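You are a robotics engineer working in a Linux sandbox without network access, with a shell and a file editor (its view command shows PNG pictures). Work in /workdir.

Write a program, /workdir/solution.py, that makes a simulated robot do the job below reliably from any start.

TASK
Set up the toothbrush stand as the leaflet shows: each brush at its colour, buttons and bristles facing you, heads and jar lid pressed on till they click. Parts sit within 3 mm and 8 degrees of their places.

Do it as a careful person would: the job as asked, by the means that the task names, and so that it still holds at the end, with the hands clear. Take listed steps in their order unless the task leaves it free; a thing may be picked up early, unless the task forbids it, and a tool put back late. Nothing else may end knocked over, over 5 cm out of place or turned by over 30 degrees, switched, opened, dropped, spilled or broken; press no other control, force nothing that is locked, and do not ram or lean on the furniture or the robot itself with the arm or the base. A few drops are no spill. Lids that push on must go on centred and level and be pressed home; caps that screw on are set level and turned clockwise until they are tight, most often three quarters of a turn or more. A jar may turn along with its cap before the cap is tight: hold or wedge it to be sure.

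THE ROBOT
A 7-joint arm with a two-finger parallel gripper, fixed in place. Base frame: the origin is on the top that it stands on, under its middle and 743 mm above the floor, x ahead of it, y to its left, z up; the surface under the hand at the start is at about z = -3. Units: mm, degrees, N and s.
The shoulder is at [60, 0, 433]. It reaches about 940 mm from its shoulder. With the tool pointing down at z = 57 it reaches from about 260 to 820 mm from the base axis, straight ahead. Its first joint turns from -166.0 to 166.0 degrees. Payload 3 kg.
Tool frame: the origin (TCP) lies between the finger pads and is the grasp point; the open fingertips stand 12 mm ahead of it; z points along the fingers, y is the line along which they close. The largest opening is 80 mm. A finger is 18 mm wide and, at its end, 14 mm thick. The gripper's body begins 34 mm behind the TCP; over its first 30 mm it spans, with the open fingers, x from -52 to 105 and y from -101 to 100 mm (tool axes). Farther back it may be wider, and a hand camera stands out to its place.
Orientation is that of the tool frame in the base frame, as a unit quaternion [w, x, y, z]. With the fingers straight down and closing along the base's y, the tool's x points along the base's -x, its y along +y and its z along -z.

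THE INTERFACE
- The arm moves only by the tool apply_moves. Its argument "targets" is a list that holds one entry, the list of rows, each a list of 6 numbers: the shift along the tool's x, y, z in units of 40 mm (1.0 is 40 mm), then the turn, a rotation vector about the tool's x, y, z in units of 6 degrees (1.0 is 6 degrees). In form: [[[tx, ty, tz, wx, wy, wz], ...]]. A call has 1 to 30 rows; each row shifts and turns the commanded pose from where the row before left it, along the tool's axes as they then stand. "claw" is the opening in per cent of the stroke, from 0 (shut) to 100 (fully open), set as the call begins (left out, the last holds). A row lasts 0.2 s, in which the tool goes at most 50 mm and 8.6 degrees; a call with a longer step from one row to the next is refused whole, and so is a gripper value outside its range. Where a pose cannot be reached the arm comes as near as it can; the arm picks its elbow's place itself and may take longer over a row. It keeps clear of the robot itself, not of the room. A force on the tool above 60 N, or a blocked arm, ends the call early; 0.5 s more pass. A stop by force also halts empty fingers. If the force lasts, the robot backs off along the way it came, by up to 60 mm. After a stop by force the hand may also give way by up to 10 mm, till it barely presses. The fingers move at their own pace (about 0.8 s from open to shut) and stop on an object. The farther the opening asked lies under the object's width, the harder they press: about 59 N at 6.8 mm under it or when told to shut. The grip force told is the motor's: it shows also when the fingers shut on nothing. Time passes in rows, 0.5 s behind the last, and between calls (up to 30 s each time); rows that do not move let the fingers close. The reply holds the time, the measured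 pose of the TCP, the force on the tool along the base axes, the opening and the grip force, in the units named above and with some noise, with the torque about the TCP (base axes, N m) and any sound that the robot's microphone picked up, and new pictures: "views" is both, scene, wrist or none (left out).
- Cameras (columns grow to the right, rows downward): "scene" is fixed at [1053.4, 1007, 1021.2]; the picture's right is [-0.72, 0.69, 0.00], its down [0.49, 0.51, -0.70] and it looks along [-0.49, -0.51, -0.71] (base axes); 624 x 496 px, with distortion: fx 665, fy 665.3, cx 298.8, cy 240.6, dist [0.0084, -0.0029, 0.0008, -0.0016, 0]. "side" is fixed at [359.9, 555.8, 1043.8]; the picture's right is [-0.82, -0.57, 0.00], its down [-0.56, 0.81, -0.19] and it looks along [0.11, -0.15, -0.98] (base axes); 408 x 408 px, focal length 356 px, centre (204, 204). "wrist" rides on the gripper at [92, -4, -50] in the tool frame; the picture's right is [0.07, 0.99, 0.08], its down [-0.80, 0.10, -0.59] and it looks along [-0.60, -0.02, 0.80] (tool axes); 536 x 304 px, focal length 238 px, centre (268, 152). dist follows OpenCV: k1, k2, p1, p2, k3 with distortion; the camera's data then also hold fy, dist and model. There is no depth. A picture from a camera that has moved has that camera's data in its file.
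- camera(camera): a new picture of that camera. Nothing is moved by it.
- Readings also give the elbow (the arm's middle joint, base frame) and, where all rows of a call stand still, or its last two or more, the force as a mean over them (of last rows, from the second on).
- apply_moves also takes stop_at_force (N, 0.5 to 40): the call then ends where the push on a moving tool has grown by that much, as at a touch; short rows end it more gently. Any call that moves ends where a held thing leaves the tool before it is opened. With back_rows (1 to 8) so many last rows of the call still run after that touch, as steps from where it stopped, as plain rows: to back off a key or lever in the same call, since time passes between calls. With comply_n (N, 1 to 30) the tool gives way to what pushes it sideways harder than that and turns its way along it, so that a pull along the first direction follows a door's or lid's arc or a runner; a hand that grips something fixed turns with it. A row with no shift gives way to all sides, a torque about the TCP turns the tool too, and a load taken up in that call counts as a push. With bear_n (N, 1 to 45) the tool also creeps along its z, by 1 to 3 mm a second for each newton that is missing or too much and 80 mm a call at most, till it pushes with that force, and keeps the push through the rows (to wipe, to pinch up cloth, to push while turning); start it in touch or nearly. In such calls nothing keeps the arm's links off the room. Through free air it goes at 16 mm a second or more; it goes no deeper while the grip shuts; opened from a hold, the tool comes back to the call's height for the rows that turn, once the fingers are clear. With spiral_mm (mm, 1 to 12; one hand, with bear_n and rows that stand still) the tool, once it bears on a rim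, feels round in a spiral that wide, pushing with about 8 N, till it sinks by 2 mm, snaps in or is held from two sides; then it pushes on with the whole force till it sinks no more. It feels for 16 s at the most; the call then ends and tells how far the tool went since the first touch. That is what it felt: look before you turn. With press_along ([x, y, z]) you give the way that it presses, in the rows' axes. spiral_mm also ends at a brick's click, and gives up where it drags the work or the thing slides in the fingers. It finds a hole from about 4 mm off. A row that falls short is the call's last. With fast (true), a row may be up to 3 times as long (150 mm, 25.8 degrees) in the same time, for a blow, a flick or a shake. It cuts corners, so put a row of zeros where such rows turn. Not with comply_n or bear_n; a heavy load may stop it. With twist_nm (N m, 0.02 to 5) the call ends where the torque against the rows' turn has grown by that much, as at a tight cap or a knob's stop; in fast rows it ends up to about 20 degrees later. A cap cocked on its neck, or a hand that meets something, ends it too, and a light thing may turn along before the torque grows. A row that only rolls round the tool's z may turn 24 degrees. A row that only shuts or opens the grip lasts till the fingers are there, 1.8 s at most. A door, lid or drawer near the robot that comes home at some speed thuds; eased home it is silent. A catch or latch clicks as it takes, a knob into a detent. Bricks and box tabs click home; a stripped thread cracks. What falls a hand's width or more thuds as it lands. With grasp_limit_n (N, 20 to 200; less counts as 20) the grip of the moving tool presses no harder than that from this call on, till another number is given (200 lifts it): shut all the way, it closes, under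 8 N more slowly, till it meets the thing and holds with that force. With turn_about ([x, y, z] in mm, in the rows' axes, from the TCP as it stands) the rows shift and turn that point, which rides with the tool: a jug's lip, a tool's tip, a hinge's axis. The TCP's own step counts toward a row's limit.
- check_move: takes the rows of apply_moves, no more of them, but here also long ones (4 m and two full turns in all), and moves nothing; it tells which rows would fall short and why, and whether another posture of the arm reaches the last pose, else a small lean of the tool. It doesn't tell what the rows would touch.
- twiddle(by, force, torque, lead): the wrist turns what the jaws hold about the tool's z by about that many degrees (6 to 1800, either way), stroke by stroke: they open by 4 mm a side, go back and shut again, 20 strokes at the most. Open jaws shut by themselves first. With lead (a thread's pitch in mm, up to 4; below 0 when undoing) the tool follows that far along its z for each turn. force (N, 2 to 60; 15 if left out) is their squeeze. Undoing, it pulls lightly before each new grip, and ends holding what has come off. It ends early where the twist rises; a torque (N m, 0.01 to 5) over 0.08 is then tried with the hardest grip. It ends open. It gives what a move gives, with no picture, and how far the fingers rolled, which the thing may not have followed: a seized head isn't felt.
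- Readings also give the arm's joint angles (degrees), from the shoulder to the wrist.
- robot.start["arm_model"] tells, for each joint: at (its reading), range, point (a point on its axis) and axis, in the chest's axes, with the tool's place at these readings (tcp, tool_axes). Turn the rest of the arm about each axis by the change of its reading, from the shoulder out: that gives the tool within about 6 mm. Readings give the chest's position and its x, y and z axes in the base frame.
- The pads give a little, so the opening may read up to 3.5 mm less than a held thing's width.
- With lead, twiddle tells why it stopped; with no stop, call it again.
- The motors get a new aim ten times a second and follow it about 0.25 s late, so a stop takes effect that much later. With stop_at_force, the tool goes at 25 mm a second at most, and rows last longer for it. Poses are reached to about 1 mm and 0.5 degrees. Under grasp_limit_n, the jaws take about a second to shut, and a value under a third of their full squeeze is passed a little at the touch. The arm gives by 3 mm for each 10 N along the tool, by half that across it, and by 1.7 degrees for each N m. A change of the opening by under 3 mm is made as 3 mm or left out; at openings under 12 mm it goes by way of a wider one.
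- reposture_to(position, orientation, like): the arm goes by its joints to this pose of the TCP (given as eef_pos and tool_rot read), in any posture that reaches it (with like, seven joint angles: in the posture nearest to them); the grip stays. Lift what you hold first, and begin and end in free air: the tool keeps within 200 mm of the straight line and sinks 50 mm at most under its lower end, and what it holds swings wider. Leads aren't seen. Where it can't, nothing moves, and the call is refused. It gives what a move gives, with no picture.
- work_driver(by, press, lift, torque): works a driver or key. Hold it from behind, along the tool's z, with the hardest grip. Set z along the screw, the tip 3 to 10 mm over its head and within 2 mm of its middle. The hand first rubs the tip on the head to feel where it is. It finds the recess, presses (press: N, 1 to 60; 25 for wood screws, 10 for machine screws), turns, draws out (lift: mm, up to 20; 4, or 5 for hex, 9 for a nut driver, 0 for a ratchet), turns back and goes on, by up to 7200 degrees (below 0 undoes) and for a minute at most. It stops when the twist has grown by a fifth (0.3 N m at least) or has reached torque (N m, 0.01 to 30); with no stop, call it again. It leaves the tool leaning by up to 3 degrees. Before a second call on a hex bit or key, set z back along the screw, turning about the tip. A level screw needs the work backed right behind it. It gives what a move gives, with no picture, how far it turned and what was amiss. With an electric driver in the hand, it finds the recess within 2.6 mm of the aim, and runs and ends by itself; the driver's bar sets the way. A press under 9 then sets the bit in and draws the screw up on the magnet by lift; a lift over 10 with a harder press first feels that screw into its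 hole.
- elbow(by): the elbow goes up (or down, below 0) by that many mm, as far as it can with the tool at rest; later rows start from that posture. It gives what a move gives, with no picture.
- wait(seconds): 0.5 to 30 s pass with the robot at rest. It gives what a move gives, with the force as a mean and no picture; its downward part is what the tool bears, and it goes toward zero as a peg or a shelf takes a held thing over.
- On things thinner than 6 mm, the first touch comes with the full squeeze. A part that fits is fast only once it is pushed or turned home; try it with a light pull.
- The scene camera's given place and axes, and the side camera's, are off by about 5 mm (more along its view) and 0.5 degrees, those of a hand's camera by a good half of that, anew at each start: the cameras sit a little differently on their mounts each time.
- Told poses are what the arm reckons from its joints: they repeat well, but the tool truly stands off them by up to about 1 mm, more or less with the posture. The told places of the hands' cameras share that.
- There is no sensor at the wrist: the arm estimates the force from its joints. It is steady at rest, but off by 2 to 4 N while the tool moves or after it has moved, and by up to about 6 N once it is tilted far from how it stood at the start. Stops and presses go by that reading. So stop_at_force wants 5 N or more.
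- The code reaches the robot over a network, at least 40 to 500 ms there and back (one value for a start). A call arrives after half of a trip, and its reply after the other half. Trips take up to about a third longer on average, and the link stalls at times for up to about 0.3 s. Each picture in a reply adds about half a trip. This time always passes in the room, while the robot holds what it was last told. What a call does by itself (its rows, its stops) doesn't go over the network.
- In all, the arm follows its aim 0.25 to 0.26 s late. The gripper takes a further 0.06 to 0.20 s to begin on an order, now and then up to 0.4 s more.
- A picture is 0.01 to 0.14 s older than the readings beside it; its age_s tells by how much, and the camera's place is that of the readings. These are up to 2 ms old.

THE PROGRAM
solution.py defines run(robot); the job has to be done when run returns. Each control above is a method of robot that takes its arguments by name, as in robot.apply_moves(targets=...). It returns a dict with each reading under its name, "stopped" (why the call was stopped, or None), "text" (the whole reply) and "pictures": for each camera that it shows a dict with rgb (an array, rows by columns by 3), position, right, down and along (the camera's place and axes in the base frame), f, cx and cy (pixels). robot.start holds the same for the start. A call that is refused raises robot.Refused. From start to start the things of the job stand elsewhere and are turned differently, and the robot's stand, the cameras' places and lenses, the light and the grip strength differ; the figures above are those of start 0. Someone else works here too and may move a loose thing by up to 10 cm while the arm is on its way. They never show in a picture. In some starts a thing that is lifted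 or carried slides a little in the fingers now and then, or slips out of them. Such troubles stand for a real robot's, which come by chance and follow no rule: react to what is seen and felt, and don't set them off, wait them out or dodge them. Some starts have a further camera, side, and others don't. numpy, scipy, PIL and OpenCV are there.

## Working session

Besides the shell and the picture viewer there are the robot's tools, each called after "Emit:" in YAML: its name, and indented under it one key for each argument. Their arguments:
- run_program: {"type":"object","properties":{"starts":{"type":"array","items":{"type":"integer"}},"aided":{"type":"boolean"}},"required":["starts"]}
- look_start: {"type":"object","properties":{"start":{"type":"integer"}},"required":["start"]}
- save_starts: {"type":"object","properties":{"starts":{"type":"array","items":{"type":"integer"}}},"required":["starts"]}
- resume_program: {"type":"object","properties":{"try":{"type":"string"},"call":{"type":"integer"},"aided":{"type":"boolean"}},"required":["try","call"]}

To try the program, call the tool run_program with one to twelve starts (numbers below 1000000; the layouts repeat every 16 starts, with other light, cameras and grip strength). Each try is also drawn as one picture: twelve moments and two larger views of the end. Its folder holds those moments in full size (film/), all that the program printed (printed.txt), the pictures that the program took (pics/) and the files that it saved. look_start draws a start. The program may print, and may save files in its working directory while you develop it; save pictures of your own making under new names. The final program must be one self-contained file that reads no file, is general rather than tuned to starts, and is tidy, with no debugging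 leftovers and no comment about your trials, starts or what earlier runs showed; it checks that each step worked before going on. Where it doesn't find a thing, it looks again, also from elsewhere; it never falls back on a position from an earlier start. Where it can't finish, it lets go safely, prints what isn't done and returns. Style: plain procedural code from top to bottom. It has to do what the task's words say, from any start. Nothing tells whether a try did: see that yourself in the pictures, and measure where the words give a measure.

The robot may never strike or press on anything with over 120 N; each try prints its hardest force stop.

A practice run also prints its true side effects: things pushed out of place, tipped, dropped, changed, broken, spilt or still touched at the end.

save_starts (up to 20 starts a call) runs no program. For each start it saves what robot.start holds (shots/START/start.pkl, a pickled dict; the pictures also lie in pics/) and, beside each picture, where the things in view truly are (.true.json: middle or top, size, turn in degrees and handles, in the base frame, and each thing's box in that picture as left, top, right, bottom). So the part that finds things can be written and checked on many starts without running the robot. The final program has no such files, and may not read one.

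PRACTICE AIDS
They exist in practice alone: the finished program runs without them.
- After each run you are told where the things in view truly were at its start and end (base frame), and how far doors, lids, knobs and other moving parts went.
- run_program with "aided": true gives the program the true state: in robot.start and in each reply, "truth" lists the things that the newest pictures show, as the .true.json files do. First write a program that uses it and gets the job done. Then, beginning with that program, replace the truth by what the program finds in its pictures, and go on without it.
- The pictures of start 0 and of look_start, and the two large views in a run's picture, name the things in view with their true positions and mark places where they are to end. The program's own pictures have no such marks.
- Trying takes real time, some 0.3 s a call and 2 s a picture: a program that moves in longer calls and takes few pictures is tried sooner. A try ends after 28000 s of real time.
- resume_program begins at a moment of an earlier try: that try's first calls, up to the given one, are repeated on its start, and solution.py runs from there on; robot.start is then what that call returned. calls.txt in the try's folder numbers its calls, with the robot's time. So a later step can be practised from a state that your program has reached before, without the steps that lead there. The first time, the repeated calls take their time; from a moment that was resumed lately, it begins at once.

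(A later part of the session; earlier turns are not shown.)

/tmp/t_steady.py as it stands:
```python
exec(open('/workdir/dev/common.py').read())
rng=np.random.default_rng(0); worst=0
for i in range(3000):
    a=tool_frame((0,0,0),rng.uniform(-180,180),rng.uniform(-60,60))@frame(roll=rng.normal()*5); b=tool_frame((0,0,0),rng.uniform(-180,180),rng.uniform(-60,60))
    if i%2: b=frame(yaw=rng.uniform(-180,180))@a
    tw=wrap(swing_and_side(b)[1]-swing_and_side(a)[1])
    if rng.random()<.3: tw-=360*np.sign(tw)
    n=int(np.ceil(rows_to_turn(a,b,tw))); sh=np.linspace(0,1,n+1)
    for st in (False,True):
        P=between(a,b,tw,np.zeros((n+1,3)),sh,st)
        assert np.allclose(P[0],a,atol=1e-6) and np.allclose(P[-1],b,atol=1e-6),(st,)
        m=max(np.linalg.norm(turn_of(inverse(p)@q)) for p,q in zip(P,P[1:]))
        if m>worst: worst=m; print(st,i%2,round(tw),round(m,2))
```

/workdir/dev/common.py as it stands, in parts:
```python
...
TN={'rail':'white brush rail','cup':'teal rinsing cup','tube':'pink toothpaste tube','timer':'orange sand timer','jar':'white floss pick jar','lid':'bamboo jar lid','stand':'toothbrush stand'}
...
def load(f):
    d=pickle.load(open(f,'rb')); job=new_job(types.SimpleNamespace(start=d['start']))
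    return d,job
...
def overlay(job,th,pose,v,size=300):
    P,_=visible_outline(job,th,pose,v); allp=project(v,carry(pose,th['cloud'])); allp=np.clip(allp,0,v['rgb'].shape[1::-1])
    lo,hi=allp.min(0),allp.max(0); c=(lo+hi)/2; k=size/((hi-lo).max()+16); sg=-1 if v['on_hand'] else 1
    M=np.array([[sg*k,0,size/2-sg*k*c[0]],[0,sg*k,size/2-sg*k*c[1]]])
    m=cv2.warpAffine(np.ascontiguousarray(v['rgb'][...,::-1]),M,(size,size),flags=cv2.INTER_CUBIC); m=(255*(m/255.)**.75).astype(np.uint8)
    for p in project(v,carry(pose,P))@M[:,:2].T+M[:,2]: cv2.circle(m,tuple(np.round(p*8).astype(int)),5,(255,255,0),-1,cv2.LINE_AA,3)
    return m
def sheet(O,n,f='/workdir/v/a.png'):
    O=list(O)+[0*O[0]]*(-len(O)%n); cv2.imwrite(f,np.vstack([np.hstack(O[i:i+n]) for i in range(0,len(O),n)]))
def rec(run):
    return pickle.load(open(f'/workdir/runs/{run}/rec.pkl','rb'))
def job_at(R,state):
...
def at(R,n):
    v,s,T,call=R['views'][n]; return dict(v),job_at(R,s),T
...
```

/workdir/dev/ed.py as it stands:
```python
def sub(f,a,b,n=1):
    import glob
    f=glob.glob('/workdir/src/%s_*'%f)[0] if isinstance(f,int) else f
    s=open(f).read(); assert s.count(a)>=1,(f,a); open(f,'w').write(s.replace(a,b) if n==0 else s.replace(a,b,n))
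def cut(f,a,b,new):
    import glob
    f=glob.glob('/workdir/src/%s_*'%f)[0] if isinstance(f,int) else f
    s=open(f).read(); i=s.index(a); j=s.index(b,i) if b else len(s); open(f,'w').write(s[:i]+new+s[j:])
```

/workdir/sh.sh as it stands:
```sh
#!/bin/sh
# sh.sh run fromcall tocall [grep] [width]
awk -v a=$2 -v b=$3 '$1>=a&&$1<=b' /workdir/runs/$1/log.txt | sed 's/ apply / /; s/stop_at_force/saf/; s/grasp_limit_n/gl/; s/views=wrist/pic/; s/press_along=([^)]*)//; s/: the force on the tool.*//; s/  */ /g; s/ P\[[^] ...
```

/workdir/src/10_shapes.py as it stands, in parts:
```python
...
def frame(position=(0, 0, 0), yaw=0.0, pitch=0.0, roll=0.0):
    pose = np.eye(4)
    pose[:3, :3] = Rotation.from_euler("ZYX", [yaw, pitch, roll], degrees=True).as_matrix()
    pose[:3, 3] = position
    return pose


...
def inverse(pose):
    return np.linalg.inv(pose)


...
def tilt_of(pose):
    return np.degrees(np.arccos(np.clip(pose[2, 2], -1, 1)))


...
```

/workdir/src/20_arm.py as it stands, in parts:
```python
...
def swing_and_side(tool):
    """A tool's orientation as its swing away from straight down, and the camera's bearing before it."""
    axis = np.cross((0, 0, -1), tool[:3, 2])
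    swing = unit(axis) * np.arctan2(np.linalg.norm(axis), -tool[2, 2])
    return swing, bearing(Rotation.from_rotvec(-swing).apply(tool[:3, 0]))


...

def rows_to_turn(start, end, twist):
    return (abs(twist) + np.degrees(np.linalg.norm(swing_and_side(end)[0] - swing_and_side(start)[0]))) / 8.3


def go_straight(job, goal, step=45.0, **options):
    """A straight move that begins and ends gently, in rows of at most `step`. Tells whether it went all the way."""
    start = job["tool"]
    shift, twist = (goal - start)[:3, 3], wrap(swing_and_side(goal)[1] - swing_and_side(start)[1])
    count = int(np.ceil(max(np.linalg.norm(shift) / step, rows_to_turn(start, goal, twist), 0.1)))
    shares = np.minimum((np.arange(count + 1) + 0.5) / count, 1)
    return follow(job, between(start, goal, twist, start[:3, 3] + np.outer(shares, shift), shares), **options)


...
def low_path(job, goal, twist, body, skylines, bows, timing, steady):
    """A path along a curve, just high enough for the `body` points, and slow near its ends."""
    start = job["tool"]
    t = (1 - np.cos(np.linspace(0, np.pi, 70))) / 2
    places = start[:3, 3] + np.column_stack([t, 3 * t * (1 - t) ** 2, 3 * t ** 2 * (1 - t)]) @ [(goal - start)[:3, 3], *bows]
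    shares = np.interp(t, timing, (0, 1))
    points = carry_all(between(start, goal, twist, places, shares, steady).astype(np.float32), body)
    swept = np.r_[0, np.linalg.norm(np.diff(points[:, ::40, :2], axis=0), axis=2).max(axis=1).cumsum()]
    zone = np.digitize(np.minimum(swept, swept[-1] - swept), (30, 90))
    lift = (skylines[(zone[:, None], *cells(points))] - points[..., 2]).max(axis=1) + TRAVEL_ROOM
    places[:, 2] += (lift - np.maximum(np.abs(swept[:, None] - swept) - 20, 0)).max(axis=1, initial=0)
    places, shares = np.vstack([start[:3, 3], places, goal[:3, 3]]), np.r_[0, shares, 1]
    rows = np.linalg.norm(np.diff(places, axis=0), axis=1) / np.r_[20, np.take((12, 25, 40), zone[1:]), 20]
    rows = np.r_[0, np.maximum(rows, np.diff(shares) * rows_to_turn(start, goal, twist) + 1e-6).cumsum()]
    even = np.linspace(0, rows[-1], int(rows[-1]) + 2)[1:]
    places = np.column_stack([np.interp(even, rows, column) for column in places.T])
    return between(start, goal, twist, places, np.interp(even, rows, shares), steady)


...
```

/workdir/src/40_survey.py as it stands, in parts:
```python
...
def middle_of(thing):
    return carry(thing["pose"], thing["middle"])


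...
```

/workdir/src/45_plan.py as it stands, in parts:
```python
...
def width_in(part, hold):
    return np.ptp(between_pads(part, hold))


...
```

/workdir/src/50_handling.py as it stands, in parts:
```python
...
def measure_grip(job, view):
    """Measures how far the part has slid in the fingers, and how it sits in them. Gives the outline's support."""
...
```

```bash
cd /workdir && cat > /tmp/e2.py <<'EOF'
exec(open('dev/ed.py').read())
cut(20,'def rows_to_turn','def go_straight','''def rows_to_turn(start, end, twist, steady=False):
    swing = swing_and_side(frame(yaw=-twist * steady) @ end)[0] - swing_and_side(start)[0]
    return (abs(twist) + np.degrees(np.linalg.norm(swing))) / 8.3


''')
sub(20,'rows_to_turn(start, goal, twist) + 1e-6','rows_to_turn(start, goal, twist, steady) + 1e-6')
EOF
python /tmp/e2.py; sed -i 's/^    n=int(np.ceil(rows_to_turn(a,b,tw))); sh=np.linspace(0,1,n+1)$//; s/^        P=between/        n=int(np.ceil(rows_to_turn(a,b,tw,st))); sh=np.linspace(0,1,n+1); P=between/' /tmp/t_steady.py; python /tmp/t_steady.py | tail -2; ./sh.sh 021_start61 50 110 . 200 | head -120
```

```text
True 1 -232 8.3
True 1 -282 8.3
 50 . n1 pic p[464.3 270. 83.5] F[-1.3 1.3 -2. ] gap47.7 g62 q[ 41 34 -3 134 42 11 73] =v17
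 50 measure_grip v17
 50 fit rail (v17) P[460.9 283.0 56.9 y102.9 t0.2] -> P[460.1 283.6 57.9 y102.3 t4.2] 0.31 TRUE[461 283 59 y104 t2]
 50 /measure_grip -> None
 50 fit stand (v17) P[491.6 290.5 -6.9 y102.9 t0.0] -> P[491.1 289.4 -6.8 y103.2 t0.0] 0.50 TRUE[491 289 -7 y103 t0]
 50 lower P[456.4 281.2 9.5 y103.2 t0.0] 21.65
 51 . n2 p[460. 268.3 83.2] F[-0.2 2.5 -3.4] gap47.7 g63 
 52 . n9 saf=6 p[459.7 268. 61.5] F[-0.6 2. 0.4] gap47.7 g62 
 53 . n28 saf=6 p[460.5 268.7 43.5] F[-2.2 0.8 0.6] gap47.7 g63 stopped in row 17
 53 /lower -> 7.38
 54 . n6 bear_n=12 p[461. 268.8 43.5] F[-4.8 1.3 11.8] gap47.7 g63 
 55 . n6 bear_n=3 p[460.1 268.2 43.5] F[-2.4 0. 0.7] gap47.7 g63 
 56 . n3 claw=75.36 p[460. 268.2 43.4] F[-2.2 -0.1 1.4] gap60.7 g0 
 57 . n2 p[459.8 267.8 54.5] F[-1.5 1.5 -1.4] gap60.7 g0 
 57 /put_in -> None TRUE[457 281 14 y105 t4]
 57 check_fit rail P[456.4 281.2 9.5 y103.2 t0.0]
 58 . n1 pic p[459.8 268. 54.3] F[-1.4 1.5 -1.4] gap60.7 g0 q[ 38 39 0 132 44 8 70] =v18
 58 fit rail (v18) P[456.4 281.2 9.5 y103.2 t0.0] -> P[455.3 277.1 9.5 y103.7 t0.0] 0.33 TRUE[457 281 14 y105 t4]
 58 again rail (v18) -> (0.31 P[455.3 277.1 9.5 y103.7 t0.0]) TRUE[457 281 14 y105 t4]
 58 !! Trouble('the rail is not where it was')
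 58 back_off 
 59 . n3 p[459.9 268. 54.4] F[-1.4 1.5 -1.4] gap60.7 g0 
 60 . n13 p[460.8 267.9 233.1] F[ 0.1 2.3 -0.2] gap60.7 g0 
 60 /back_off -> None
 60 take_stock [456.08 282.62 9.26]
 61 . n29  p[527.1 257.4 233.4] F[ 1. -1.7 0.7] gap79.5 g0 
 62 . n1 pic p[527. 257.5 233.5] F[ 1. -1.8 0.7] gap79.5 g0 q[ 22 16 6 130 0 36 -127] =v19
 63 . n15  p[456.1 274.3 246.9] F[-0.4 1.5 1.1] gap79.5 g0 
 64 . n1 pic p[456.2 274.2 246.9] F[-1. 1.8 0.9] gap79.5 g0 q[ 43 13 -8 130 -1 52 -9] =v20
 65 . n30  p[406.4 350.3 231.5] F[1. 0.3 1.9] gap79.5 g0 
 66 . n1 pic p[406.5 350.1 231.1] F[0.8 0.8 1.2] gap79.5 g0 q[ 32 10 12 143 -32 21 -191] =v21
 66 again rail (v19 v20 v21) -> (0.78 P[457.2 280.4 23.5 y104.6 t4.3]) TRUE[457 281 14 y105 t4]
 66 again blue handle (v19 v20 v21) -> (0.77 P[699.3 222.2 2.1 y123.7 t1.1]) TRUE[697 224 3 y-22 t0]
 66 search rail 3 views (280) -> (0.12 P[317.6 495.1 1.4 y101.6 t0.0]) TRUE[457 281 14 y105 t4]
 66 search rail 3 views (280 True) -> (0.78 P[457.2 280.4 23.6 y104.6 t4.3]) TRUE[457 281 14 y105 t4]
 66 /take_stock -> None 14s
 66 next_part -> rail
 66 size_up rail P[457.2 280.4 23.5 y104.6 t4.3]
 67 . n10  p[435. 278.4 181.4] F[ 1.2 -0.4 1.3] gap79.5 g0 
 68 . n1 pic p[434.9 278.6 181.5] F[ 1.2 -0.3 1.3] gap79.5 g0 q[ 48 17 -18 148 -50 0 -112] =v22
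 68 fit rail (v22) P[457.2 280.4 23.5 y104.6 t4.3] -> P[457.3 280.1 23.5 y104.6 t4.3] 0.90 TRUE[457 281 14 y105 t4]
 68 /size_up -> (v22 True) TRUE[457 281 14 y105 t4]
 68 plan rail P[457.3 280.1 23.5 y104.6 t4.3] -> (fit rail T[-0.0 -0.0 16.5 s180.0 l0.0] P[455.6 280.1 9.5 y103.6 t0.0]) TRUE[457 281 14 y105 t4]
 68 pick_up rail T[-0.0 -0.0 16.5 s180.0 l0.0] v22 P[457.3 280.1 23.5 y104.6 t4.3]
 69 . n13 claw=82.44 p[455.9 281.4 77.8] F[-0.6 2.1 0.2] gap65.5 g0 
 70 . n1 pic p[456.5 281.2 77.7] F[ 0.1 1.6 -0.6] gap65.5 g0 q[ 43 35 -6 134 -3 12 -64] =v23
 70 fit rail (v23) P[457.3 280.1 23.5 y104.6 t4.3] -> P[456.5 280.5 23.3 y104.6 t4.3] 0.99 TRUE[457 281 14 y105 t4]
 70 fit rail (v22 v23) P[456.5 280.5 23.3 y104.6 t4.3] -> P[456.2 280.4 22.8 y104.6 t4.7] 0.75 TRUE[457 281 14 y105 t4]
 71 . n2 p[457.2 282. 65.1] F[-0.4 0. 1.1] gap65.5 g0 
 72 . n8 saf=7 p[456.5 281.7 38.8] F[-1.7 2.8 -0.2] gap65.5 g0 
 73 . n4 claw=0 gl=200 p[456.3 281.6 38.9] F[-1. 2.9 0.1] gap47.4 g63 
 74 . n5 p[456.7 281.5 69.3] F[ 1.8 0.8 -15.2] gap47.4 g63 
 74 /pick_up -> None TRUE[457 281 44 y104 t4]
 74 put_in rail 0.00 P[456.6 280.2 53.2 y104.4 t4.8]
 75 . n2 p[455.5 279.9 72.7] F[ 0.6 0.3 -13.4] gap47.4 g62 
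 76 . n1 pic p[455.4 279.9 72.6] F[ 0.7 0.4 -13.4] gap47.4 g62 q[ 34 35 1 135 -1 10 -68] =v24
 76 measure_grip v24
 76 fit rail (v24) P[455.4 280.0 56.4 y103.7 t0.1] -> P[455.2 279.9 56.4 y103.6 t1.4] 0.92 TRUE[456 279 56 y104 t2]
 76 /measure_grip -> None
 76 fit stand (v24) P[490.3 288.5 -6.8 y103.6 t0.0] -> P[490.0 289.0 -6.7 y103.0 t0.0] 0.09 TRUE[507 303 6 y115 t6]
 76 !! Trouble('the stand is not where it was')
 76 back_off 
 77 . n3 p[455.5 279.8 72.6] F[ 0.6 0.2 -13.4] gap47.4 g63 
 78 . n4 p[455.5 280.2 87.4] F[ 0.9 1.1 -13.7] gap47.4 g62 
 78 put_down P[456.2 280.4 22.8 y104.6 t4.7]
 79 . n2 p[456.7 281.7 75.4] F[ 0.6 1.4 -14.1] gap47.4 g62 
 80 . n1 pic p[456.5 281.6 75.2] F[ 1. 1.5 -13.3] gap47.4 g62 q[ 40 35 -4 133 -3 16 -65] =v25
 80 measure_grip v25
 80 fit rail (v25) P[455.9 280.2 59.1 y104.7 t4.5] -> P[455.9 279.9 59.1 y104.8 t4.9] 0.95 TRUE[457 280 49 y105 t5]
 80 /measure_grip -> None
 80 lower P[456.2 280.4 22.8 y104.6 t4.7] 11
 81 . n2 p[457. 282.5 75. ] F[ -1. 2.5 -13.8] gap47.4 g62 
 82 . n9 saf=6 p[458.4 281.7 62.8] F[-0.1 1.5 0.1] gap47.4 g62 stopped in row 9
 82 /lower -> 23.92
 83 . n3 claw=85.37 p[457. 281.4 62.3] F[-1.5 0.3 -0.1] gap68.5 g0 
 84 . n5 p[458.5 281.1 97.4] F[-0.4 2.7 0.9] gap68.5 g0 
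 84 /put_down -> None
 85 . n11 p[459.1 280.9 233. ] F[ 0.6 0.9 -2.1] gap68.5 g0 
 85 /back_off -> None
 85 take_stock [455.64 280.15 9.51]
 86 . n7  p[526.3 254.9 233.5] F[-1.1 1.1 0.1] gap79.9 g0 
 87 . n1 pic p[526.3 254.9 233.8] F[-0.8 1.1 0.3] gap79.9 g0 q[ 24 16 4 130 1 35 -128] =v26
 88 . n15  p[455.7 271.5 247.4] F[-0.5 2.9 0.7] gap79.9 g0 
 89 . n1 pic p[455.7 271.5 247.5] F[0. 2.7 0.5] gap79.9 g0 q[ 44 13 -9 130 -1 53 -9] =v27
 90 . n30  p[406.2 347.8 232. ] F[2.1 2.2 2.1] gap79.9 g0 
 91 . n1 pic p[406.2 347.9 232. ] F[2.1 2.2 2.1] gap79.9 g0 q[ 34 9 10 144 -31 21 -191] =v28
 91 again rail (v26 v27 v28) -> (0.35 P[457.6 278.2 31.3 y102.8 t11.1]) TRUE[459 279 11 y104 t0]
 91 again blue handle (v26 v27 v28) -> (0.78 P[701.2 222.4 2.5 y123.7 t1.9]) TRUE[697 224 3 y-22 t0]
 91 search rail 3 views (280) -> (0.16 P[317.7 494.9 1.6 y101.7 t0.0]) TRUE[459 279 11 y104 t0]
 91 search rail 3 views (280 True) -> (0.81 P[458.9 279.4 10.9 y104.3 t0.7]) TRUE[459 279 11 y104 t0]
 91 /take_stock -> None 12s
 91 next_part -> rail
 91 size_up rail P[458.9 279.4 10.9 y104.3 t0.7]
 92 . n10  p[446.2 281.5 216.4] F[-0.3 0.6 -1. ] gap79.9 g0 
 93 . n1 pic p[446.3 281.7 216.4] F[-0.4 0.5 -0.7] gap79.9 g0 q[ 38 10 -6 149 -38 6 -125] =v29
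 93 fit rail (v29) P[458.9 279.4 10.9 y104.3 t0.7] -> P[459.3 279.0 10.9 y104.4 t0.7] 0.83 TRUE[459 279 11 y104 t0]
 93 /size_up -> (v29 True) TRUE[459 279 11 y104 t0]
 93 plan rail P[459.3 279.0 10.9 y104.4 t0.7] -> (fit rail T[0.0 0.0 16.5 s0.0 l0.0] P[477.7 286.8 9.3 y115.0 t0.0]) TRUE[459 279 11 y104 t0]
 93 pick_up rail T[0.0 0.0 16.5 s0.0 l0.0] v29 P[459.3 279.0 10.9 y104.4 t0.7]
 94 . n30 claw=72.08 p[458.6 279.4 78.8] F[-0.6 0.3 0.1] gap58.1 g0 
 95 . n5 claw=72.08 p[460.2 279.6 56.8] F[0.1 0.5 0.5] gap58.1 g0 
 96 . n1 pic p[460.2 279.5 56.6] F[0.1 0.3 0.4] gap58.1 g0 q[ 70 44 -27 128 60 22 68] =v30
 96 fit rail (v30) P[459.3 279.0 10.9 y104.4 t0.7] -> P[459.3 279.3 10.5 y104.4 t0.6] 0.95 TRUE[459 279 11 y104 t0]
 96 fit rail (v29 v30) P[459.3 279.3 10.5 y104.4 t0.6] -> P[459.4 279.2 10.4 y104.4 t0.3] 0.90 TRUE[459 279 11 y104 t0]
 97 . n2 p[459.5 278.9 43.5] F[-0.4 1.5 0.9] gap58.1 g0 
 98 . n6 saf=7 p[459.8 278.9 26.7] F[-1.2 2.7 -1.3] gap58.1 g0 
 99 . n4 claw=0 gl=200 p[459.6 278.8 26.5] F[-0.6 2.1 -0.4] gap47.4 g63 
 100 . n5 p[459.5 279.5 56.6] F[ 0.8 -0.1 -0.7] gap47.4 g63 
 100 /pick_up -> None TRUE[460 280 41 y105 t0]
 100 put_in rail 0.00 P[459.3 280.0 40.5 y104.4 t0.2]
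 101 . elbow n0 by=100 p[459.5 279.6 56.4] F[ 0.6 1.7 -0.2] gap47.4 g63 
 102 . n4 p[476.7 285.1 74.5] F[-0.9 0.6 0.1] gap14.4 g0 stopped in row 4: the held thing left the tool 
 102 !! Trouble('the rail slipped out of the fingers')
 102 back_off 
 103 . n3 p[476.9 285. 74.8] F[-0.9 0.4 0.2] gap0.0 g42 
 104 . n12 p[477.1 285.9 232.3] F[-2.4 1. -1.8] gap0.0 g42 
 104 /back_off -> None
 104 take_stock [476.7 285.1 13. ]
 105 . elbow n0 by=100 p[477.3 285.7 232.1] F[-2.4 1. -1.7] gap0.0 g42 
 106 . n27  p[547.1 258.4 238.5] F[-0.2 1. 0.8] gap79.5 g0 
```

```bash
cd /workdir && ./sh.sh 021_start61 36 50 . 200 | grep -v search; cat > /tmp/a.py <<'EOF'
exec(open('/workdir/dev/common.py').read())
R=rec('021_start61'); O=[]
for n in (16,17,18):
    v,job,T=at(R,n); r=job['things']['rail']
    O+= [overlay(job,r,r['pose'],v,480),overlay(job,job['things']['stand'],job['things']['stand']['pose'],v,480)]
sheet(O[::2]+O[1::2],3)
EOF
python /tmp/a.py
```

```text
 36 . n2 p[299.1 518.4 34.2] F[-0.4 1.6 1.1] gap65.9 g0 
 37 . n5 saf=7 p[300.5 518.1 19.3] F[ 1.8 3. -1.4] gap65.9 g0 
 38 . n4 claw=0 gl=200 p[300.1 518.2 19. ] F[ 1.8 1.9 -1.5] gap47.7 g63 
 39 . n5 p[299.6 517.6 48.8] F[-0.5 1.9 0.1] gap47.7 g63 
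 39 /pick_up -> None TRUE[301 505 32 y-83 t0]
 39 put_in rail 0.00 P[301.1 505.5 32.1 y-82.8 t0.1]
 40 . n23 p[459.3 270.8 72.5] F[1.5 2.7 0.3] gap47.7 g62 
 41 . n1 pic p[459.1 270.7 72.4] F[1.3 2.4 0.3] gap47.7 g63 q[ 53 37 -13 133 37 13 84] =v16
 41 measure_grip v16
 41 fit rail (v16) P[456.4 282.5 55.7 y103.1 t0.2] -> P[456.3 281.7 54.4 y101.8 t6.8] 0.59 TRUE[457 282 44 y103 t4]
 41 /measure_grip -> None
 41 fit stand (v16) P[490.8 290.6 -7.0 y102.9 t0.0] -> P[491.6 290.5 -6.9 y102.9 t0.0] 0.55 TRUE[491 290 -7 y103 t0]
 41 lower P[456.9 282.6 9.3 y102.9 t0.0] 21.65
 42 . n2 p[460.1 270.3 72.6] F[-0.1 0.8 -1.3] gap47.7 g63 
 43 . n9 saf=6 p[460.8 269.8 51.2] F[1.7 1.3 0.1] gap47.7 g63 
 44 . n2 saf=6 p[460. 269.4 50.7] F[2.4 0.7 0.6] gap47.7 g64 
 45 . n27 saf=6 p[460.1 269.8 45.1] F[0.6 1.1 0.3] gap47.7 g63 stopped in row 7
 45 /lower -> 19.19
 46 . n7 p[460.1 268.9 70.6] F[ 0.9 2.5 -2.2] gap47.7 g63 
 46 lower P[460.9 282.6 9.3 y102.9 t0.0] 21.65
 47 . n2 p[464.4 269.7 70.7] F[-0.9 1.4 -2.2] gap47.7 g63 
 48 . n8 saf=6 p[464.6 269.9 57.6] F[-1.3 2.9 -0.5] gap47.7 g63 stopped in row 7
 48 /lower -> 31.69
 49 . n7 p[464.2 270. 83.6] F[-1.3 1.2 -1.9] gap47.7 g63 
 50 . n1 pic p[464.3 270. 83.5] F[-1.3 1.3 -2. ] gap47.7 g62 q[ 41 34 -3 134 42 11 73] =v17
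 50 measure_grip v17
 50 fit rail (v17) P[460.9 283.0 56.9 y102.9 t0.2] -> P[460.1 283.6 57.9 y102.3 t4.2] 0.31 TRUE[461 283 59 y104 t2]
 50 /measure_grip -> None
 50 fit stand (v17) P[491.6 290.5 -6.9 y102.9 t0.0] -> P[491.1 289.4 -6.8 y103.2 t0.0] 0.50 TRUE[491 289 -7 y103 t0]
 50 lower P[456.4 281.2 9.5 y103.2 t0.0] 21.65
```

View /workdir/v/a.png

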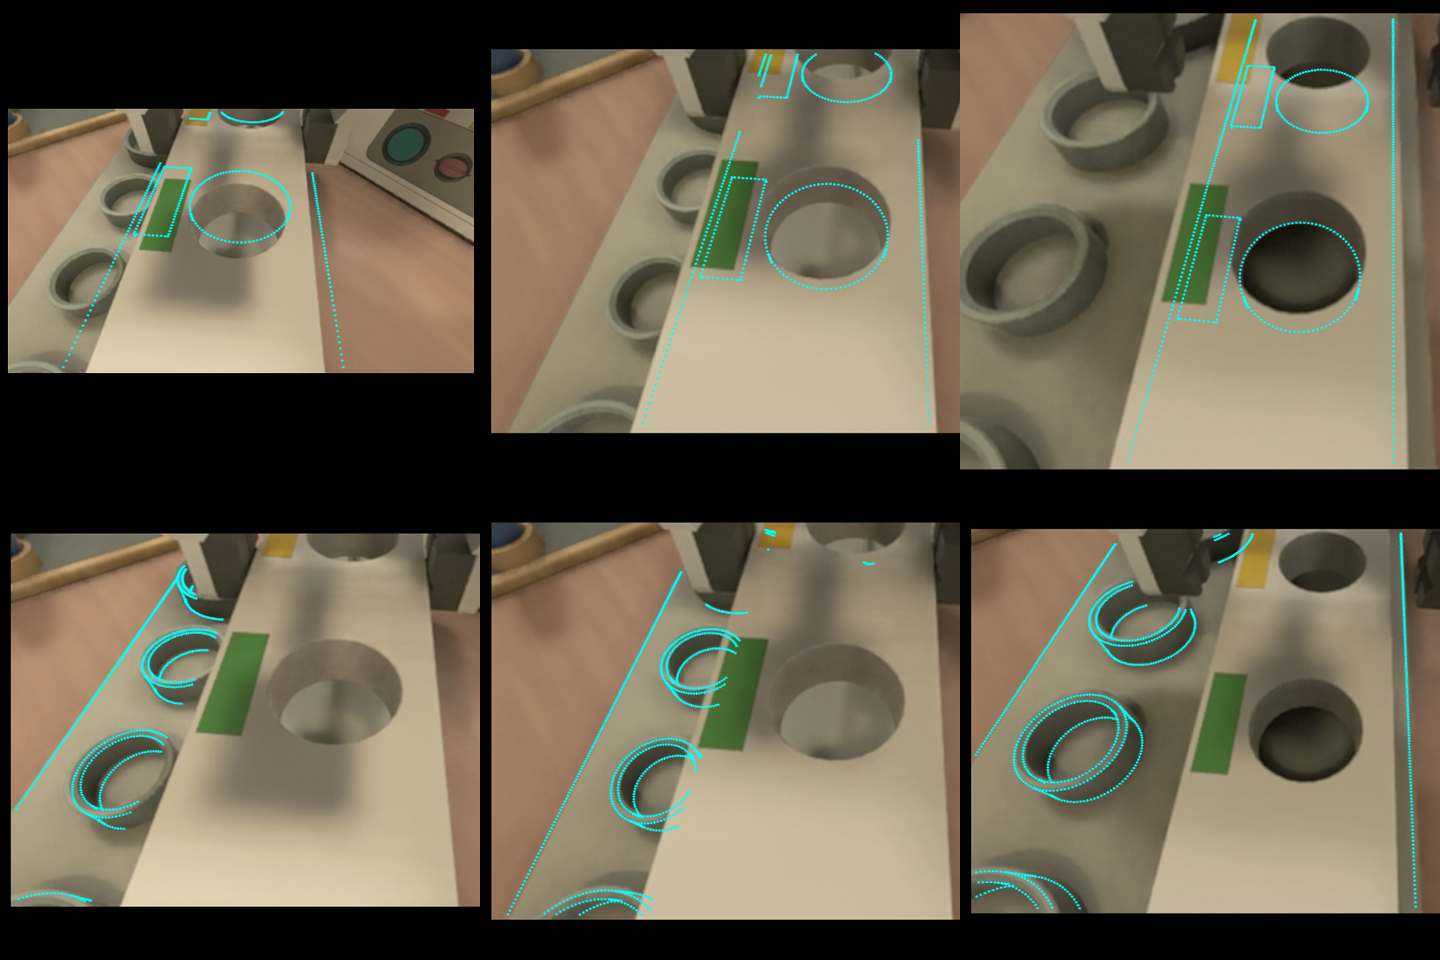

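```bash
cd /workdir && cat > dev/mk_held.py <<'EOF'
exec(open('/workdir/dev/common.py').read())
out=[]
for d in sorted(glob.glob('/workdir/runs/01[4-9]_*')+glob.glob('/workdir/runs/02[01]_*')+glob.glob('/workdir/runs/0[3-9]*')):
    try: R=rec(os.path.basename(d))
    except Exception as e: continue
    k=[(v,{a:b for a,b in s.items() if a not in('floor','inland','spots')},T,c) for v,s,T,c in R['views'] if s['held'] and T.get(TN[s['held']])]
    if k: out.append((os.path.basename(d),dict(start={a:b for a,b in R['start'].items()},views=k)))
pickle.dump(out,open('/tmp/held.pkl','wb')); print(len(out),sum(len(R['views']) for _,R in out))
EOF
python dev/mk_held.py; cat > dev/t_held.py <<'EOF'
exec(open('/workdir/dev/common.py').read())
kinds=sys.argv[1].split(','); lim=float(sys.argv[2]) if len(sys.argv)>2 else 2
n=0; tt=0; S=[]
for name,R in pickle.load(open('/tmp/held.pkl','rb')):
    for v,s,T,c in R['views']:
        if s['held'].split()[-1] not in kinds: continue
        try: job=job_at(R,s)
        except Exception as e: print(name,e); break
        p=job['held']; t=T[TN[p['name']]]; v=dict(v)
        if 'taken_from' not in p: continue
        if 'squash' not in s: job['squash']=max(1-(job['gap']+1.2)/max(width_in(p,inverse(job['grip'])),1),0) if p['kind']=='tube' else 0
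        before=middle_of(p)-t['centre']; tb=tilt_of(p['pose'])
        t0=time.time(); sup=measure_grip(job,v); dt=time.time()-t0; tt+=dt; n+=1; S.append(sup)
        e=middle_of(p)-t['centre']
        if np.abs(e).max()>lim or np.abs(before).max()>lim or abs(tilt_of(p['pose'])-t.get('tilt',0))>1.6 or sup<.6: print(name,'v%d'%v['n'],p['name'],'before',before.round(1),'after',e.round(1),'tilt %.1f->%.1f true %d sup %.2f %.1fs'%(tb,tilt_of(p['pose']),t.get('tilt',0),sup,dt))
print(n,'mean time',tt/n,'support pct',np.percentile(S,(2,10,50)))
EOF
python dev/t_held.py rail & python dev/t_held.py tube > /tmp/o2; wait; cat /tmp/o2
```

```text
43 635
016_start33 v16 rail before [-1.6 -0.4  5.3] after [-0.5  0.1 -2.2] tilt 0.2->0.7 true 0 sup 0.76 0.2s
019_start52 v16 rail before [ 0.3 -0.2  4.7] after [ 0.3 -0.2  4.7] tilt 0.1->0.1 true 5 sup 0.36 0.4s
019_start63 v16 rail before [ 1.4 -0.4 12.3] after [ 1.4 -0.4 12.3] tilt 0.3->0.3 true 6 sup 0.37 0.4s
021_start61 v16 rail before [-0.6  0.5  3.3] after [-0.8  0.6  1.9] tilt 0.2->6.8 true 4 sup 0.59 0.4s
021_start61 v17 rail before [-0.1 -0.  -6.5] after [-0.1 -0.  -6.5] tilt 0.2->0.2 true 2 sup 0.31 0.2s
021_start63 v16 rail before [-0.3 -1.1  3.3] after [-0.5 -0.8 -0.3] tilt 0.2->2.6 true 2 sup 0.87 0.2s
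49 mean time 0.2428634312688088 support pct [0.36 0.7  0.85]
016_start33 v69 tube before [ 1.  16.4 -2.9] after [ 1.  16.4 -2.9] tilt 0.1->0.1 true 25 sup 0.42 0.5s
016_start36 v62 tube before [ 0.7 -0.4 -0.5] after [-0.7  0.2 -0.5] tilt 0.4->0.9 true 1 sup 0.59 0.7s
016_start44 v90 tube before [-0.8 -0.5 -0.3] after [-1.4 -0.2  0. ] tilt 0.3->2.0 true 1 sup 0.56 0.9s
021_start61 v119 tube before [-0.5  0.5 -1.1] after [-0.5  0.5 -1.1] tilt 90.0->90.0 true 90 sup 0.44 0.5s
021_start61 v138 tube before [ 0.5  0.  -0.4] after [ 0.5  0.  -0.4] tilt 90.2->90.2 true 90 sup 0.48 0.4s
021_start61 v144 tube before [-0.1  0.  -0.3] after [-0.1  0.  -0.3] tilt 90.0->90.0 true 90 sup 0.37 0.4s
021_start61 v150 tube before [-0.1  0.3  0.3] after [-0.1  0.3  0.3] tilt 90.0->90.0 true 90 sup 0.49 0.4s
021_start61 v156 tube before [ 0.3 -0.  -0.3] after [ 0.3 -0.  -0.3] tilt 89.9->89.9 true 90 sup 0.37 0.4s
021_start61 v162 tube before [-0.1  0.5 -0.2] after [-0.1  0.5 -0.2] tilt 89.6->89.6 true 90 sup 0.42 0.4s
021_start61 v168 tube before [ 0.5  0.3 -0.4] after [ 0.5  0.3 -0.4] tilt 90.4->90.4 true 91 sup 0.37 0.4s
021_start61 v174 tube before [-0.1  0.3  0.2] after [-0.1  0.3  0.2] tilt 89.9->89.9 true 90 sup 0.38 0.4s
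021_start74 v71 tube before [ -2.6  -4.4 -13.6] after [ -2.6  -4.4 -13.6] tilt 0.1->0.1 true 1 sup 0.32 0.9s
021_start74 v94 tube before [-0.4  1.3 -0.9] after [-1.1  0.7 -0.8] tilt 0.2->1.0 true 1 sup 0.58 0.8s
021_start74 v100 tube before [ 4.6 11.8 -1.5] after [-0.   0.2 -0.2] tilt 0.3->16.0 true 14 sup 0.80 0.8s
50 mean time 0.6541098546981812 support pct [0.37 0.41 0.75]
```

```bash
cd /workdir && cp -r src /tmp/src_v6 && (python dev/t_held.py handle,head 2.8 > /tmp/o1 & python dev/t_held.py cup,timer,jar,lid > /tmp/o2; wait; cat /tmp/o1 /tmp/o2) | cut -c1-140
```

```text
014_start15 v38 blue head before [ 0.1 -3.1 -1.9] after [ 0.2 -2.7 -2. ] tilt 0.2->1.2 true 1 sup 0.81 0.2s
014_start6 v37 yellow head before [-0.3 -3.5 -0.5] after [-0.2 -2.7 -0.6] tilt 0.3->1.6 true 2 sup 0.71 0.2s
014_start6 v49 red head before [-0.6 -3.  -0.7] after [-0.8 -2.1 -0.7] tilt 0.1->0.4 true 0 sup 0.89 0.0s
015_start14 v55 yellow head before [-0.  -0.8  1.3] after [-0.5  0.3  1.2] tilt 0.2->0.1 true 2 sup 0.62 0.1s
015_start14 v61 green head before [-1.3 -3.4  0.5] after [-1.2 -2.6  0.4] tilt 0.3->1.9 true 2 sup 0.99 0.2s
015_start14 v73 yellow head before [-0.  -3.7 -0.7] after [-0.2 -3.  -0.8] tilt 0.1->1.1 true 3 sup 0.77 0.2s
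015_start2 v73 red head before [-2.2  1.  -2.9] after [-2.3  1.1 -3. ] tilt 0.3->0.4 true 0 sup 0.83 0.2s
015_start2 v81 blue head before [-1.2 -0.9  0.4] after [-1.2 -0.9  0.4] tilt 89.9->89.9 true 98 sup 0.18 0.1s
015_start2 v87 blue head before [-0.5  1.6 -0.2] after [-0.3  1.1 -8.8] tilt 0.1->0.5 true 1 sup 0.69 0.1s
015_start7 v45 green head before [-3.1 -0.7 -1.7] after [-1.6 -1.9 -1.8] tilt 0.1->1.6 true 2 sup 0.85 0.2s
015_start7 v49 yellow head before [-2.6 -0.9  0.1] after [-2.9 -1.3  0.1] tilt 0.3->0.3 true 0 sup 0.79 0.0s
016_start32 v44 blue head before [-0.3 -3.9 -2.9] after [-1.2 -3.4 -3. ] tilt 0.3->1.7 true 2 sup 0.84 0.2s
016_start32 v89 yellow head before [-2.6 -1.7 -6.8] after [-2.6 -1.7 -6.8] tilt 1.0->1.0 true 6 sup 0.31 0.1s
016_start33 v48 red head before [ 0.8 -2.8 -1.6] after [ 0.7 -2.8 -1.6] tilt 0.3->1.0 true 2 sup 0.84 0.2s
016_start33 v52 blue head before [ 1.6 -3.  -2.2] after [ 1.3 -2.4 -2.3] tilt 0.1->1.2 true 1 sup 0.97 0.2s
016_start35 v69 blue head before [-0.6 -3.3 -1.5] after [-0.6 -3.2 -1.5] tilt 0.1->0.8 true 1 sup 0.91 0.2s
016_start36 v53 blue head before [-2.5 -2.2 -8.8] after [-2.5 -2.2 -8.8] tilt 0.2->0.2 true 0 sup 0.38 0.1s
017_start33 v48 red head before [ 0.8 -3.4 -1.7] after [ 0.9 -2.9 -1.8] tilt 0.1->1.4 true 2 sup 0.78 0.2s
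017_start33 v52 blue head before [ 1.  -2.8 -1.6] after [ 1.4 -2.5 -1.6] tilt 0.4->1.1 true 1 sup 0.93 0.2s
017_start35 v50 blue handle before [-0.1 -2.5 -0.6] after [ 0.4 -2.8 -0.5] tilt 0.1->1.0 true 1 sup 0.69 0.2s
017_start38 v46 yellow handle before [-0.1 -0.8 -5. ] after [ 0.  -0.9 -5. ] tilt 0.1->0.4 true 0 sup 0.79 0.1s
017_start38 v50 green head before [-0.2 -3.1 -0.1] after [-0.1 -2.6 -0.2] tilt 0.2->1.1 true 1 sup 0.96 0.2s
017_start38 v54 blue head before [ 0.4 -3.9 -0.4] after [ 0.6 -3.2 -0.5] tilt 0.2->1.5 true 2 sup 0.93 0.2s
017_start38 v58 yellow head before [ 0.6 -3.8  0.4] after [ 1.2 -3.3  0.4] tilt 0.1->1.2 true 2 sup 0.93 0.2s
018_start51 v41 red head before [-1.8 -0.9 22.1] after [-1.9 -1.1 -1.9] tilt 0.2->0.7 true 1 sup 0.88 0.2s
018_start54 v28 yellow handle before [-0.5  0.9 -0.5] after [-0.9  0.9 -0.5] tilt 0.2->0.6 true 0 sup 0.58 0.2s
019_start50 v44 red head before [-3.1 -1.3 -0.8] after [-2.5 -1.7 -0.9] tilt 0.2->0.9 true 1 sup 0.96 0.2s
019_start50 v52 green head before [-3.  -1.2 -0.7] after [-2.9 -1.1 -0.8] tilt 0.0->1.0 true 2 sup 0.83 0.2s
019_start52 v37 blue head before [ -1.4  -2.2 -12.8] after [ -1.4  -2.2 -12.8] tilt 0.3->0.3 true 0 sup 0.40 0.1s
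019_start55 v37 blue head before [-2.9 -1.6 -0.7] after [-2.5 -1.2 -0.8] tilt 0.3->1.2 true 2 sup 0.89 0.2s
019_start58 v37 yellow head before [-0.1 -3.2 -1.4] after [ 0.1 -2.6 -1.5] tilt 0.4->1.4 true 2 sup 0.85 0.2s
019_start58 v49 green head before [ 0.1 -3.3 -1.1] after [-0.3 -3.2 -4.9] tilt 0.2->0.7 true 0 sup 0.79 0.1s
019_start60 v38 blue head before [-2.4 -2.  -2.8] after [-1.7 -2.4 -2.9] tilt 0.1->1.4 true 2 sup 0.84 0.2s
020_start35 v38 green head before [-0.2 -3.3 -0.6] after [-1.2 -2.2 -0.7] tilt 0.3->1.5 true 2 sup 0.88 0.2s
020_start35 v42 blue head before [-0.5 -3.6 -0.8] after [-0.9 -2.8 -0.8] tilt 0.1->0.9 true 1 sup 0.90 0.2s
021_start61 v74 yellow head before [ 0.8 -1.9  0.3] after [-0.3 -2.   0.3] tilt 90.5->90.4 true 90 sup 0.58 0.1s
021_start63 v36 blue head before [-0.6 -3.3 -1.5] after [-0.3 -2.6 -1.6] tilt 0.3->1.1 true 1 sup 0.88 0.2s
021_start63 v44 green head before [ 0.1 -3.2 -1. ] after [ 0.6 -3.1 -1. ] tilt 0.1->0.1 true 0 sup 0.93 0.1s
021_start63 v48 red head before [-0.4 -3.  -0.9] after [-0.3 -2.7 -0.9] tilt 0.3->0.2 true 0 sup 0.97 0.0s
021_start64 v44 blue head before [ 0.7 -3.1 -0.6] after [ 1.  -2.1 -0.7] tilt 0.2->1.9 true 2 sup 0.83 0.2s
021_start65 v41 red head before [-0.8 -2.9 -1.1] after [-1.1 -2.9 -1.2] tilt 0.1->1.2 true 1 sup 0.89 0.2s
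021_start65 v45 blue head before [-0.5 -3.9 -1.4] after [-0.9 -3.3 -1.4] tilt 0.1->0.7 true 1 sup 0.93 0.2s
021_start65 v49 yellow head before [ 0.6 -3.3 -1. ] after [ 0.2 -2.8 -1.1] tilt 0.4->1.0 true 1 sup 0.84 0.1s
021_start66 v52 blue head before [-2.3 -1.5 -1.8] after [-3.1 -1.8 -1.8] tilt 0.2->0.3 true 0 sup 0.94 0.0s
021_start69 v30 green handle before [ 0.1 -0.5 17.6] after [-0.  -0.3 -0.1] tilt 0.1->0.5 true 0 sup 0.86 0.2s
021_start69 v45 green head before [-0.6 -2.9 -0.6] after [-0.  -2.9 -0.7] tilt 0.2->1.3 true 1 sup 0.91 0.2s
021_start71 v59 green head before [ -2.2 -13.8  -0.8] after [ -2.2 -13.8  -0.8] tilt 0.5->0.5 true 15 sup 0.26 0.2s
021_start71 v79 green head before [ 1.9  0.8 -0. ] after [ 1.2  1.1 -4.9] tilt 0.1->1.2 true 1 sup 0.75 0.1s
021_start74 v61 yellow head before [-1.  -3.  -1.5] after [-0.5 -2.1 -1.5] tilt 0.5->0.5 true 0 sup 0.88 0.0s
366 mean time 0.14546159968350103 support pct [0.6  0.73 0.88]
014_start15 v62 jar before [ 0.5  0.4 -0.8] after [ 0.5  0.4 -0.8] tilt 0.1->0.1 true 0 sup 0.51 0.3s
014_start6 v73 timer before [ 0.4 -0.9 -2.3] after [ 0.4 -0.7 -2.3] tilt 0.2->0.3 true 0 sup 0.80 0.2s
014_start6 v98 lid before [ 2.8  3.2 -0.5] after [ 2.6  3.2 -0.5] tilt 89.8->90.1 true 90 sup 0.87 0.1s
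014_start6 v104 lid before [-6.  -0.2  2.2] after [-5.7 -0.2  2.2] tilt 89.6->90.8 true 91 sup 0.77 0.1s
014_start6 v110 lid before [-3.9  0.  -0.2] after [-4.3  0.4 -0.2] tilt 89.6->90.7 true 89 sup 0.70 0.1s
014_start6 v116 lid before [-4.1 -0.7  1. ] after [-4.9 -0.6  1.1] tilt 89.8->92.9 true 88 sup 0.87 0.1s
015_start7 v79 timer before [ 0.   0.2 -1.2] after [-0.2  0.1 -1.2] tilt 0.3->0.9 true 1 sup 0.55 0.2s
016_start36 v68 cup before [-0.1  0.4 -0.9] after [-0.1  0.4 -0.9] tilt 0.2->0.2 true 0 sup 0.48 0.3s
016_start36 v88 timer before [-0.2 -1.3 -2.7] after [-0.2 -1.3 -2.7] tilt 0.1->0.1 true 1 sup 0.55 0.2s
016_start40 v94 cup before [-0.5  0.  -1.7] after [-0.8  0.2 -1.6] tilt 0.1->0.7 true 0 sup 0.55 0.3s
016_start40 v103 timer before [-0.1 -0.6 -1.5] after [-0.1 -0.6 -1.5] tilt 0.2->0.2 true 1 sup 0.50 0.2s
016_start40 v104 timer before [ 0.3 -0.9 -2.4] after [ 0.7 -1.4 -2.4] tilt 0.3->0.5 true 0 sup 0.59 0.2s
017_start41 v80 cup before [ 0.7  0.1 -0.2] after [ 0.7  0.1 -0.2] tilt 0.3->0.3 true 0 sup 0.49 0.3s
017_start45 v67 cup before [0.6 0.4 0.3] after [0.6 0.4 0.3] tilt 0.2->0.2 true 0 sup 0.55 0.3s
018_start54 v56 cup before [ 0.4 -0.1 -0.2] after [ 0.  -0.5 -0.2] tilt 0.1->1.1 true 0 sup 0.57 0.4s
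018_start57 v66 timer before [-0.3 -0.1 -2.3] after [-0.1  0.1 -2.3] tilt 0.3->0.4 true 1 sup 0.66 0.3s
019_start52 v62 jar before [-0.1 -1.5 -3. ] after [-0.1 -1.5 -3. ] tilt 0.3->0.3 true 1 sup 0.46 0.2s
019_start53 v62 jar before [-1.  -1.9 -1.9] after [-1.  -1.9 -1.9] tilt 0.4->0.4 true 1 sup 0.41 0.2s
019_start56 v79 lid before [0.1 0.3 2.6] after [0.3 0.3 0.3] tilt 0.4->0.5 true 1 sup 0.72 0.1s
019_start59 v62 cup before [-0.5  0.2 -2.3] after [-1.5  0.2 -2.3] tilt 0.1->1.0 true 0 sup 0.61 0.4s
019_start59 v71 jar before [-1.4 -2.5 -0.6] after [-1.7 -2.4 -0.6] tilt 0.2->0.3 true 0 sup 0.75 0.2s
019_start60 v54 cup before [-1.  -1.4 -1.4] after [-1.3 -2.  -1.4] tilt 0.2->0.6 true 0 sup 0.58 0.4s
019_start60 v62 timer before [-0.8 -1.4 -1.6] after [-0.8 -1.4 -1.6] tilt 0.3->0.3 true 1 sup 0.45 0.2s
019_start61 v60 cup before [ 0.9 -0.1 -0.2] after [ 0.9 -0.1 -0.2] tilt 0.3->0.3 true 0 sup 0.52 0.3s
019_start61 v72 timer before [-0.5 -0.8 -1.9] after [-0.5 -0.8 -1.9] tilt 0.0->0.0 true 0 sup 0.51 0.2s
019_start61 v102 jar before [-1.   0.7 20.7] after [-1.   0.7 20.7] tilt 0.3->0.3 true 1 sup 0.47 0.2s
019_start61 v103 jar before [ 0.1  0.5 21.8] after [ 0.1  0.5 21.8] tilt 0.6->0.6 true 1 sup 0.46 0.2s
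021_start61 v130 cup before [ 0.2 -0.6 -0.3] after [-0.1 -0.6 -0.2] tilt 0.3->0.3 true 0 sup 0.59 0.3s
021_start63 v85 jar before [-0.1  0.1 -0.2] after [-0.1  0.1 -0.2] tilt 0.1->1.6 true 0 sup 0.82 0.2s
021_start64 v82 jar before [ 1.4 -0.7  5.1] after [ 1.4 -0.6  0.5] tilt 0.4->0.1 true 0 sup 0.65 0.2s
021_start64 v86 lid before [-0.4  0.4  3.6] after [-0.4  0.4  3.6] tilt 0.2->0.2 true 2 sup 0.36 0.1s
021_start66 v70 cup before [ 0.3 -0.1 -1.4] after [ 0.3 -0.1 -1.4] tilt 0.1->0.1 true 0 sup 0.50 0.3s
021_start66 v78 timer before [ 0.2 -0.1 -0.9] after [ 0.2 -0.2 -0.9] tilt 0.2->0.4 true 1 sup 0.56 0.2s
021_start74 v79 jar before [ 0.3  0.2 -0.8] after [ 0.5  0.3 -0.8] tilt 0.5->0.6 true 1 sup 0.59 0.3s
170 mean time 0.19957218450658462 support pct [0.46 0.56 0.77]
```

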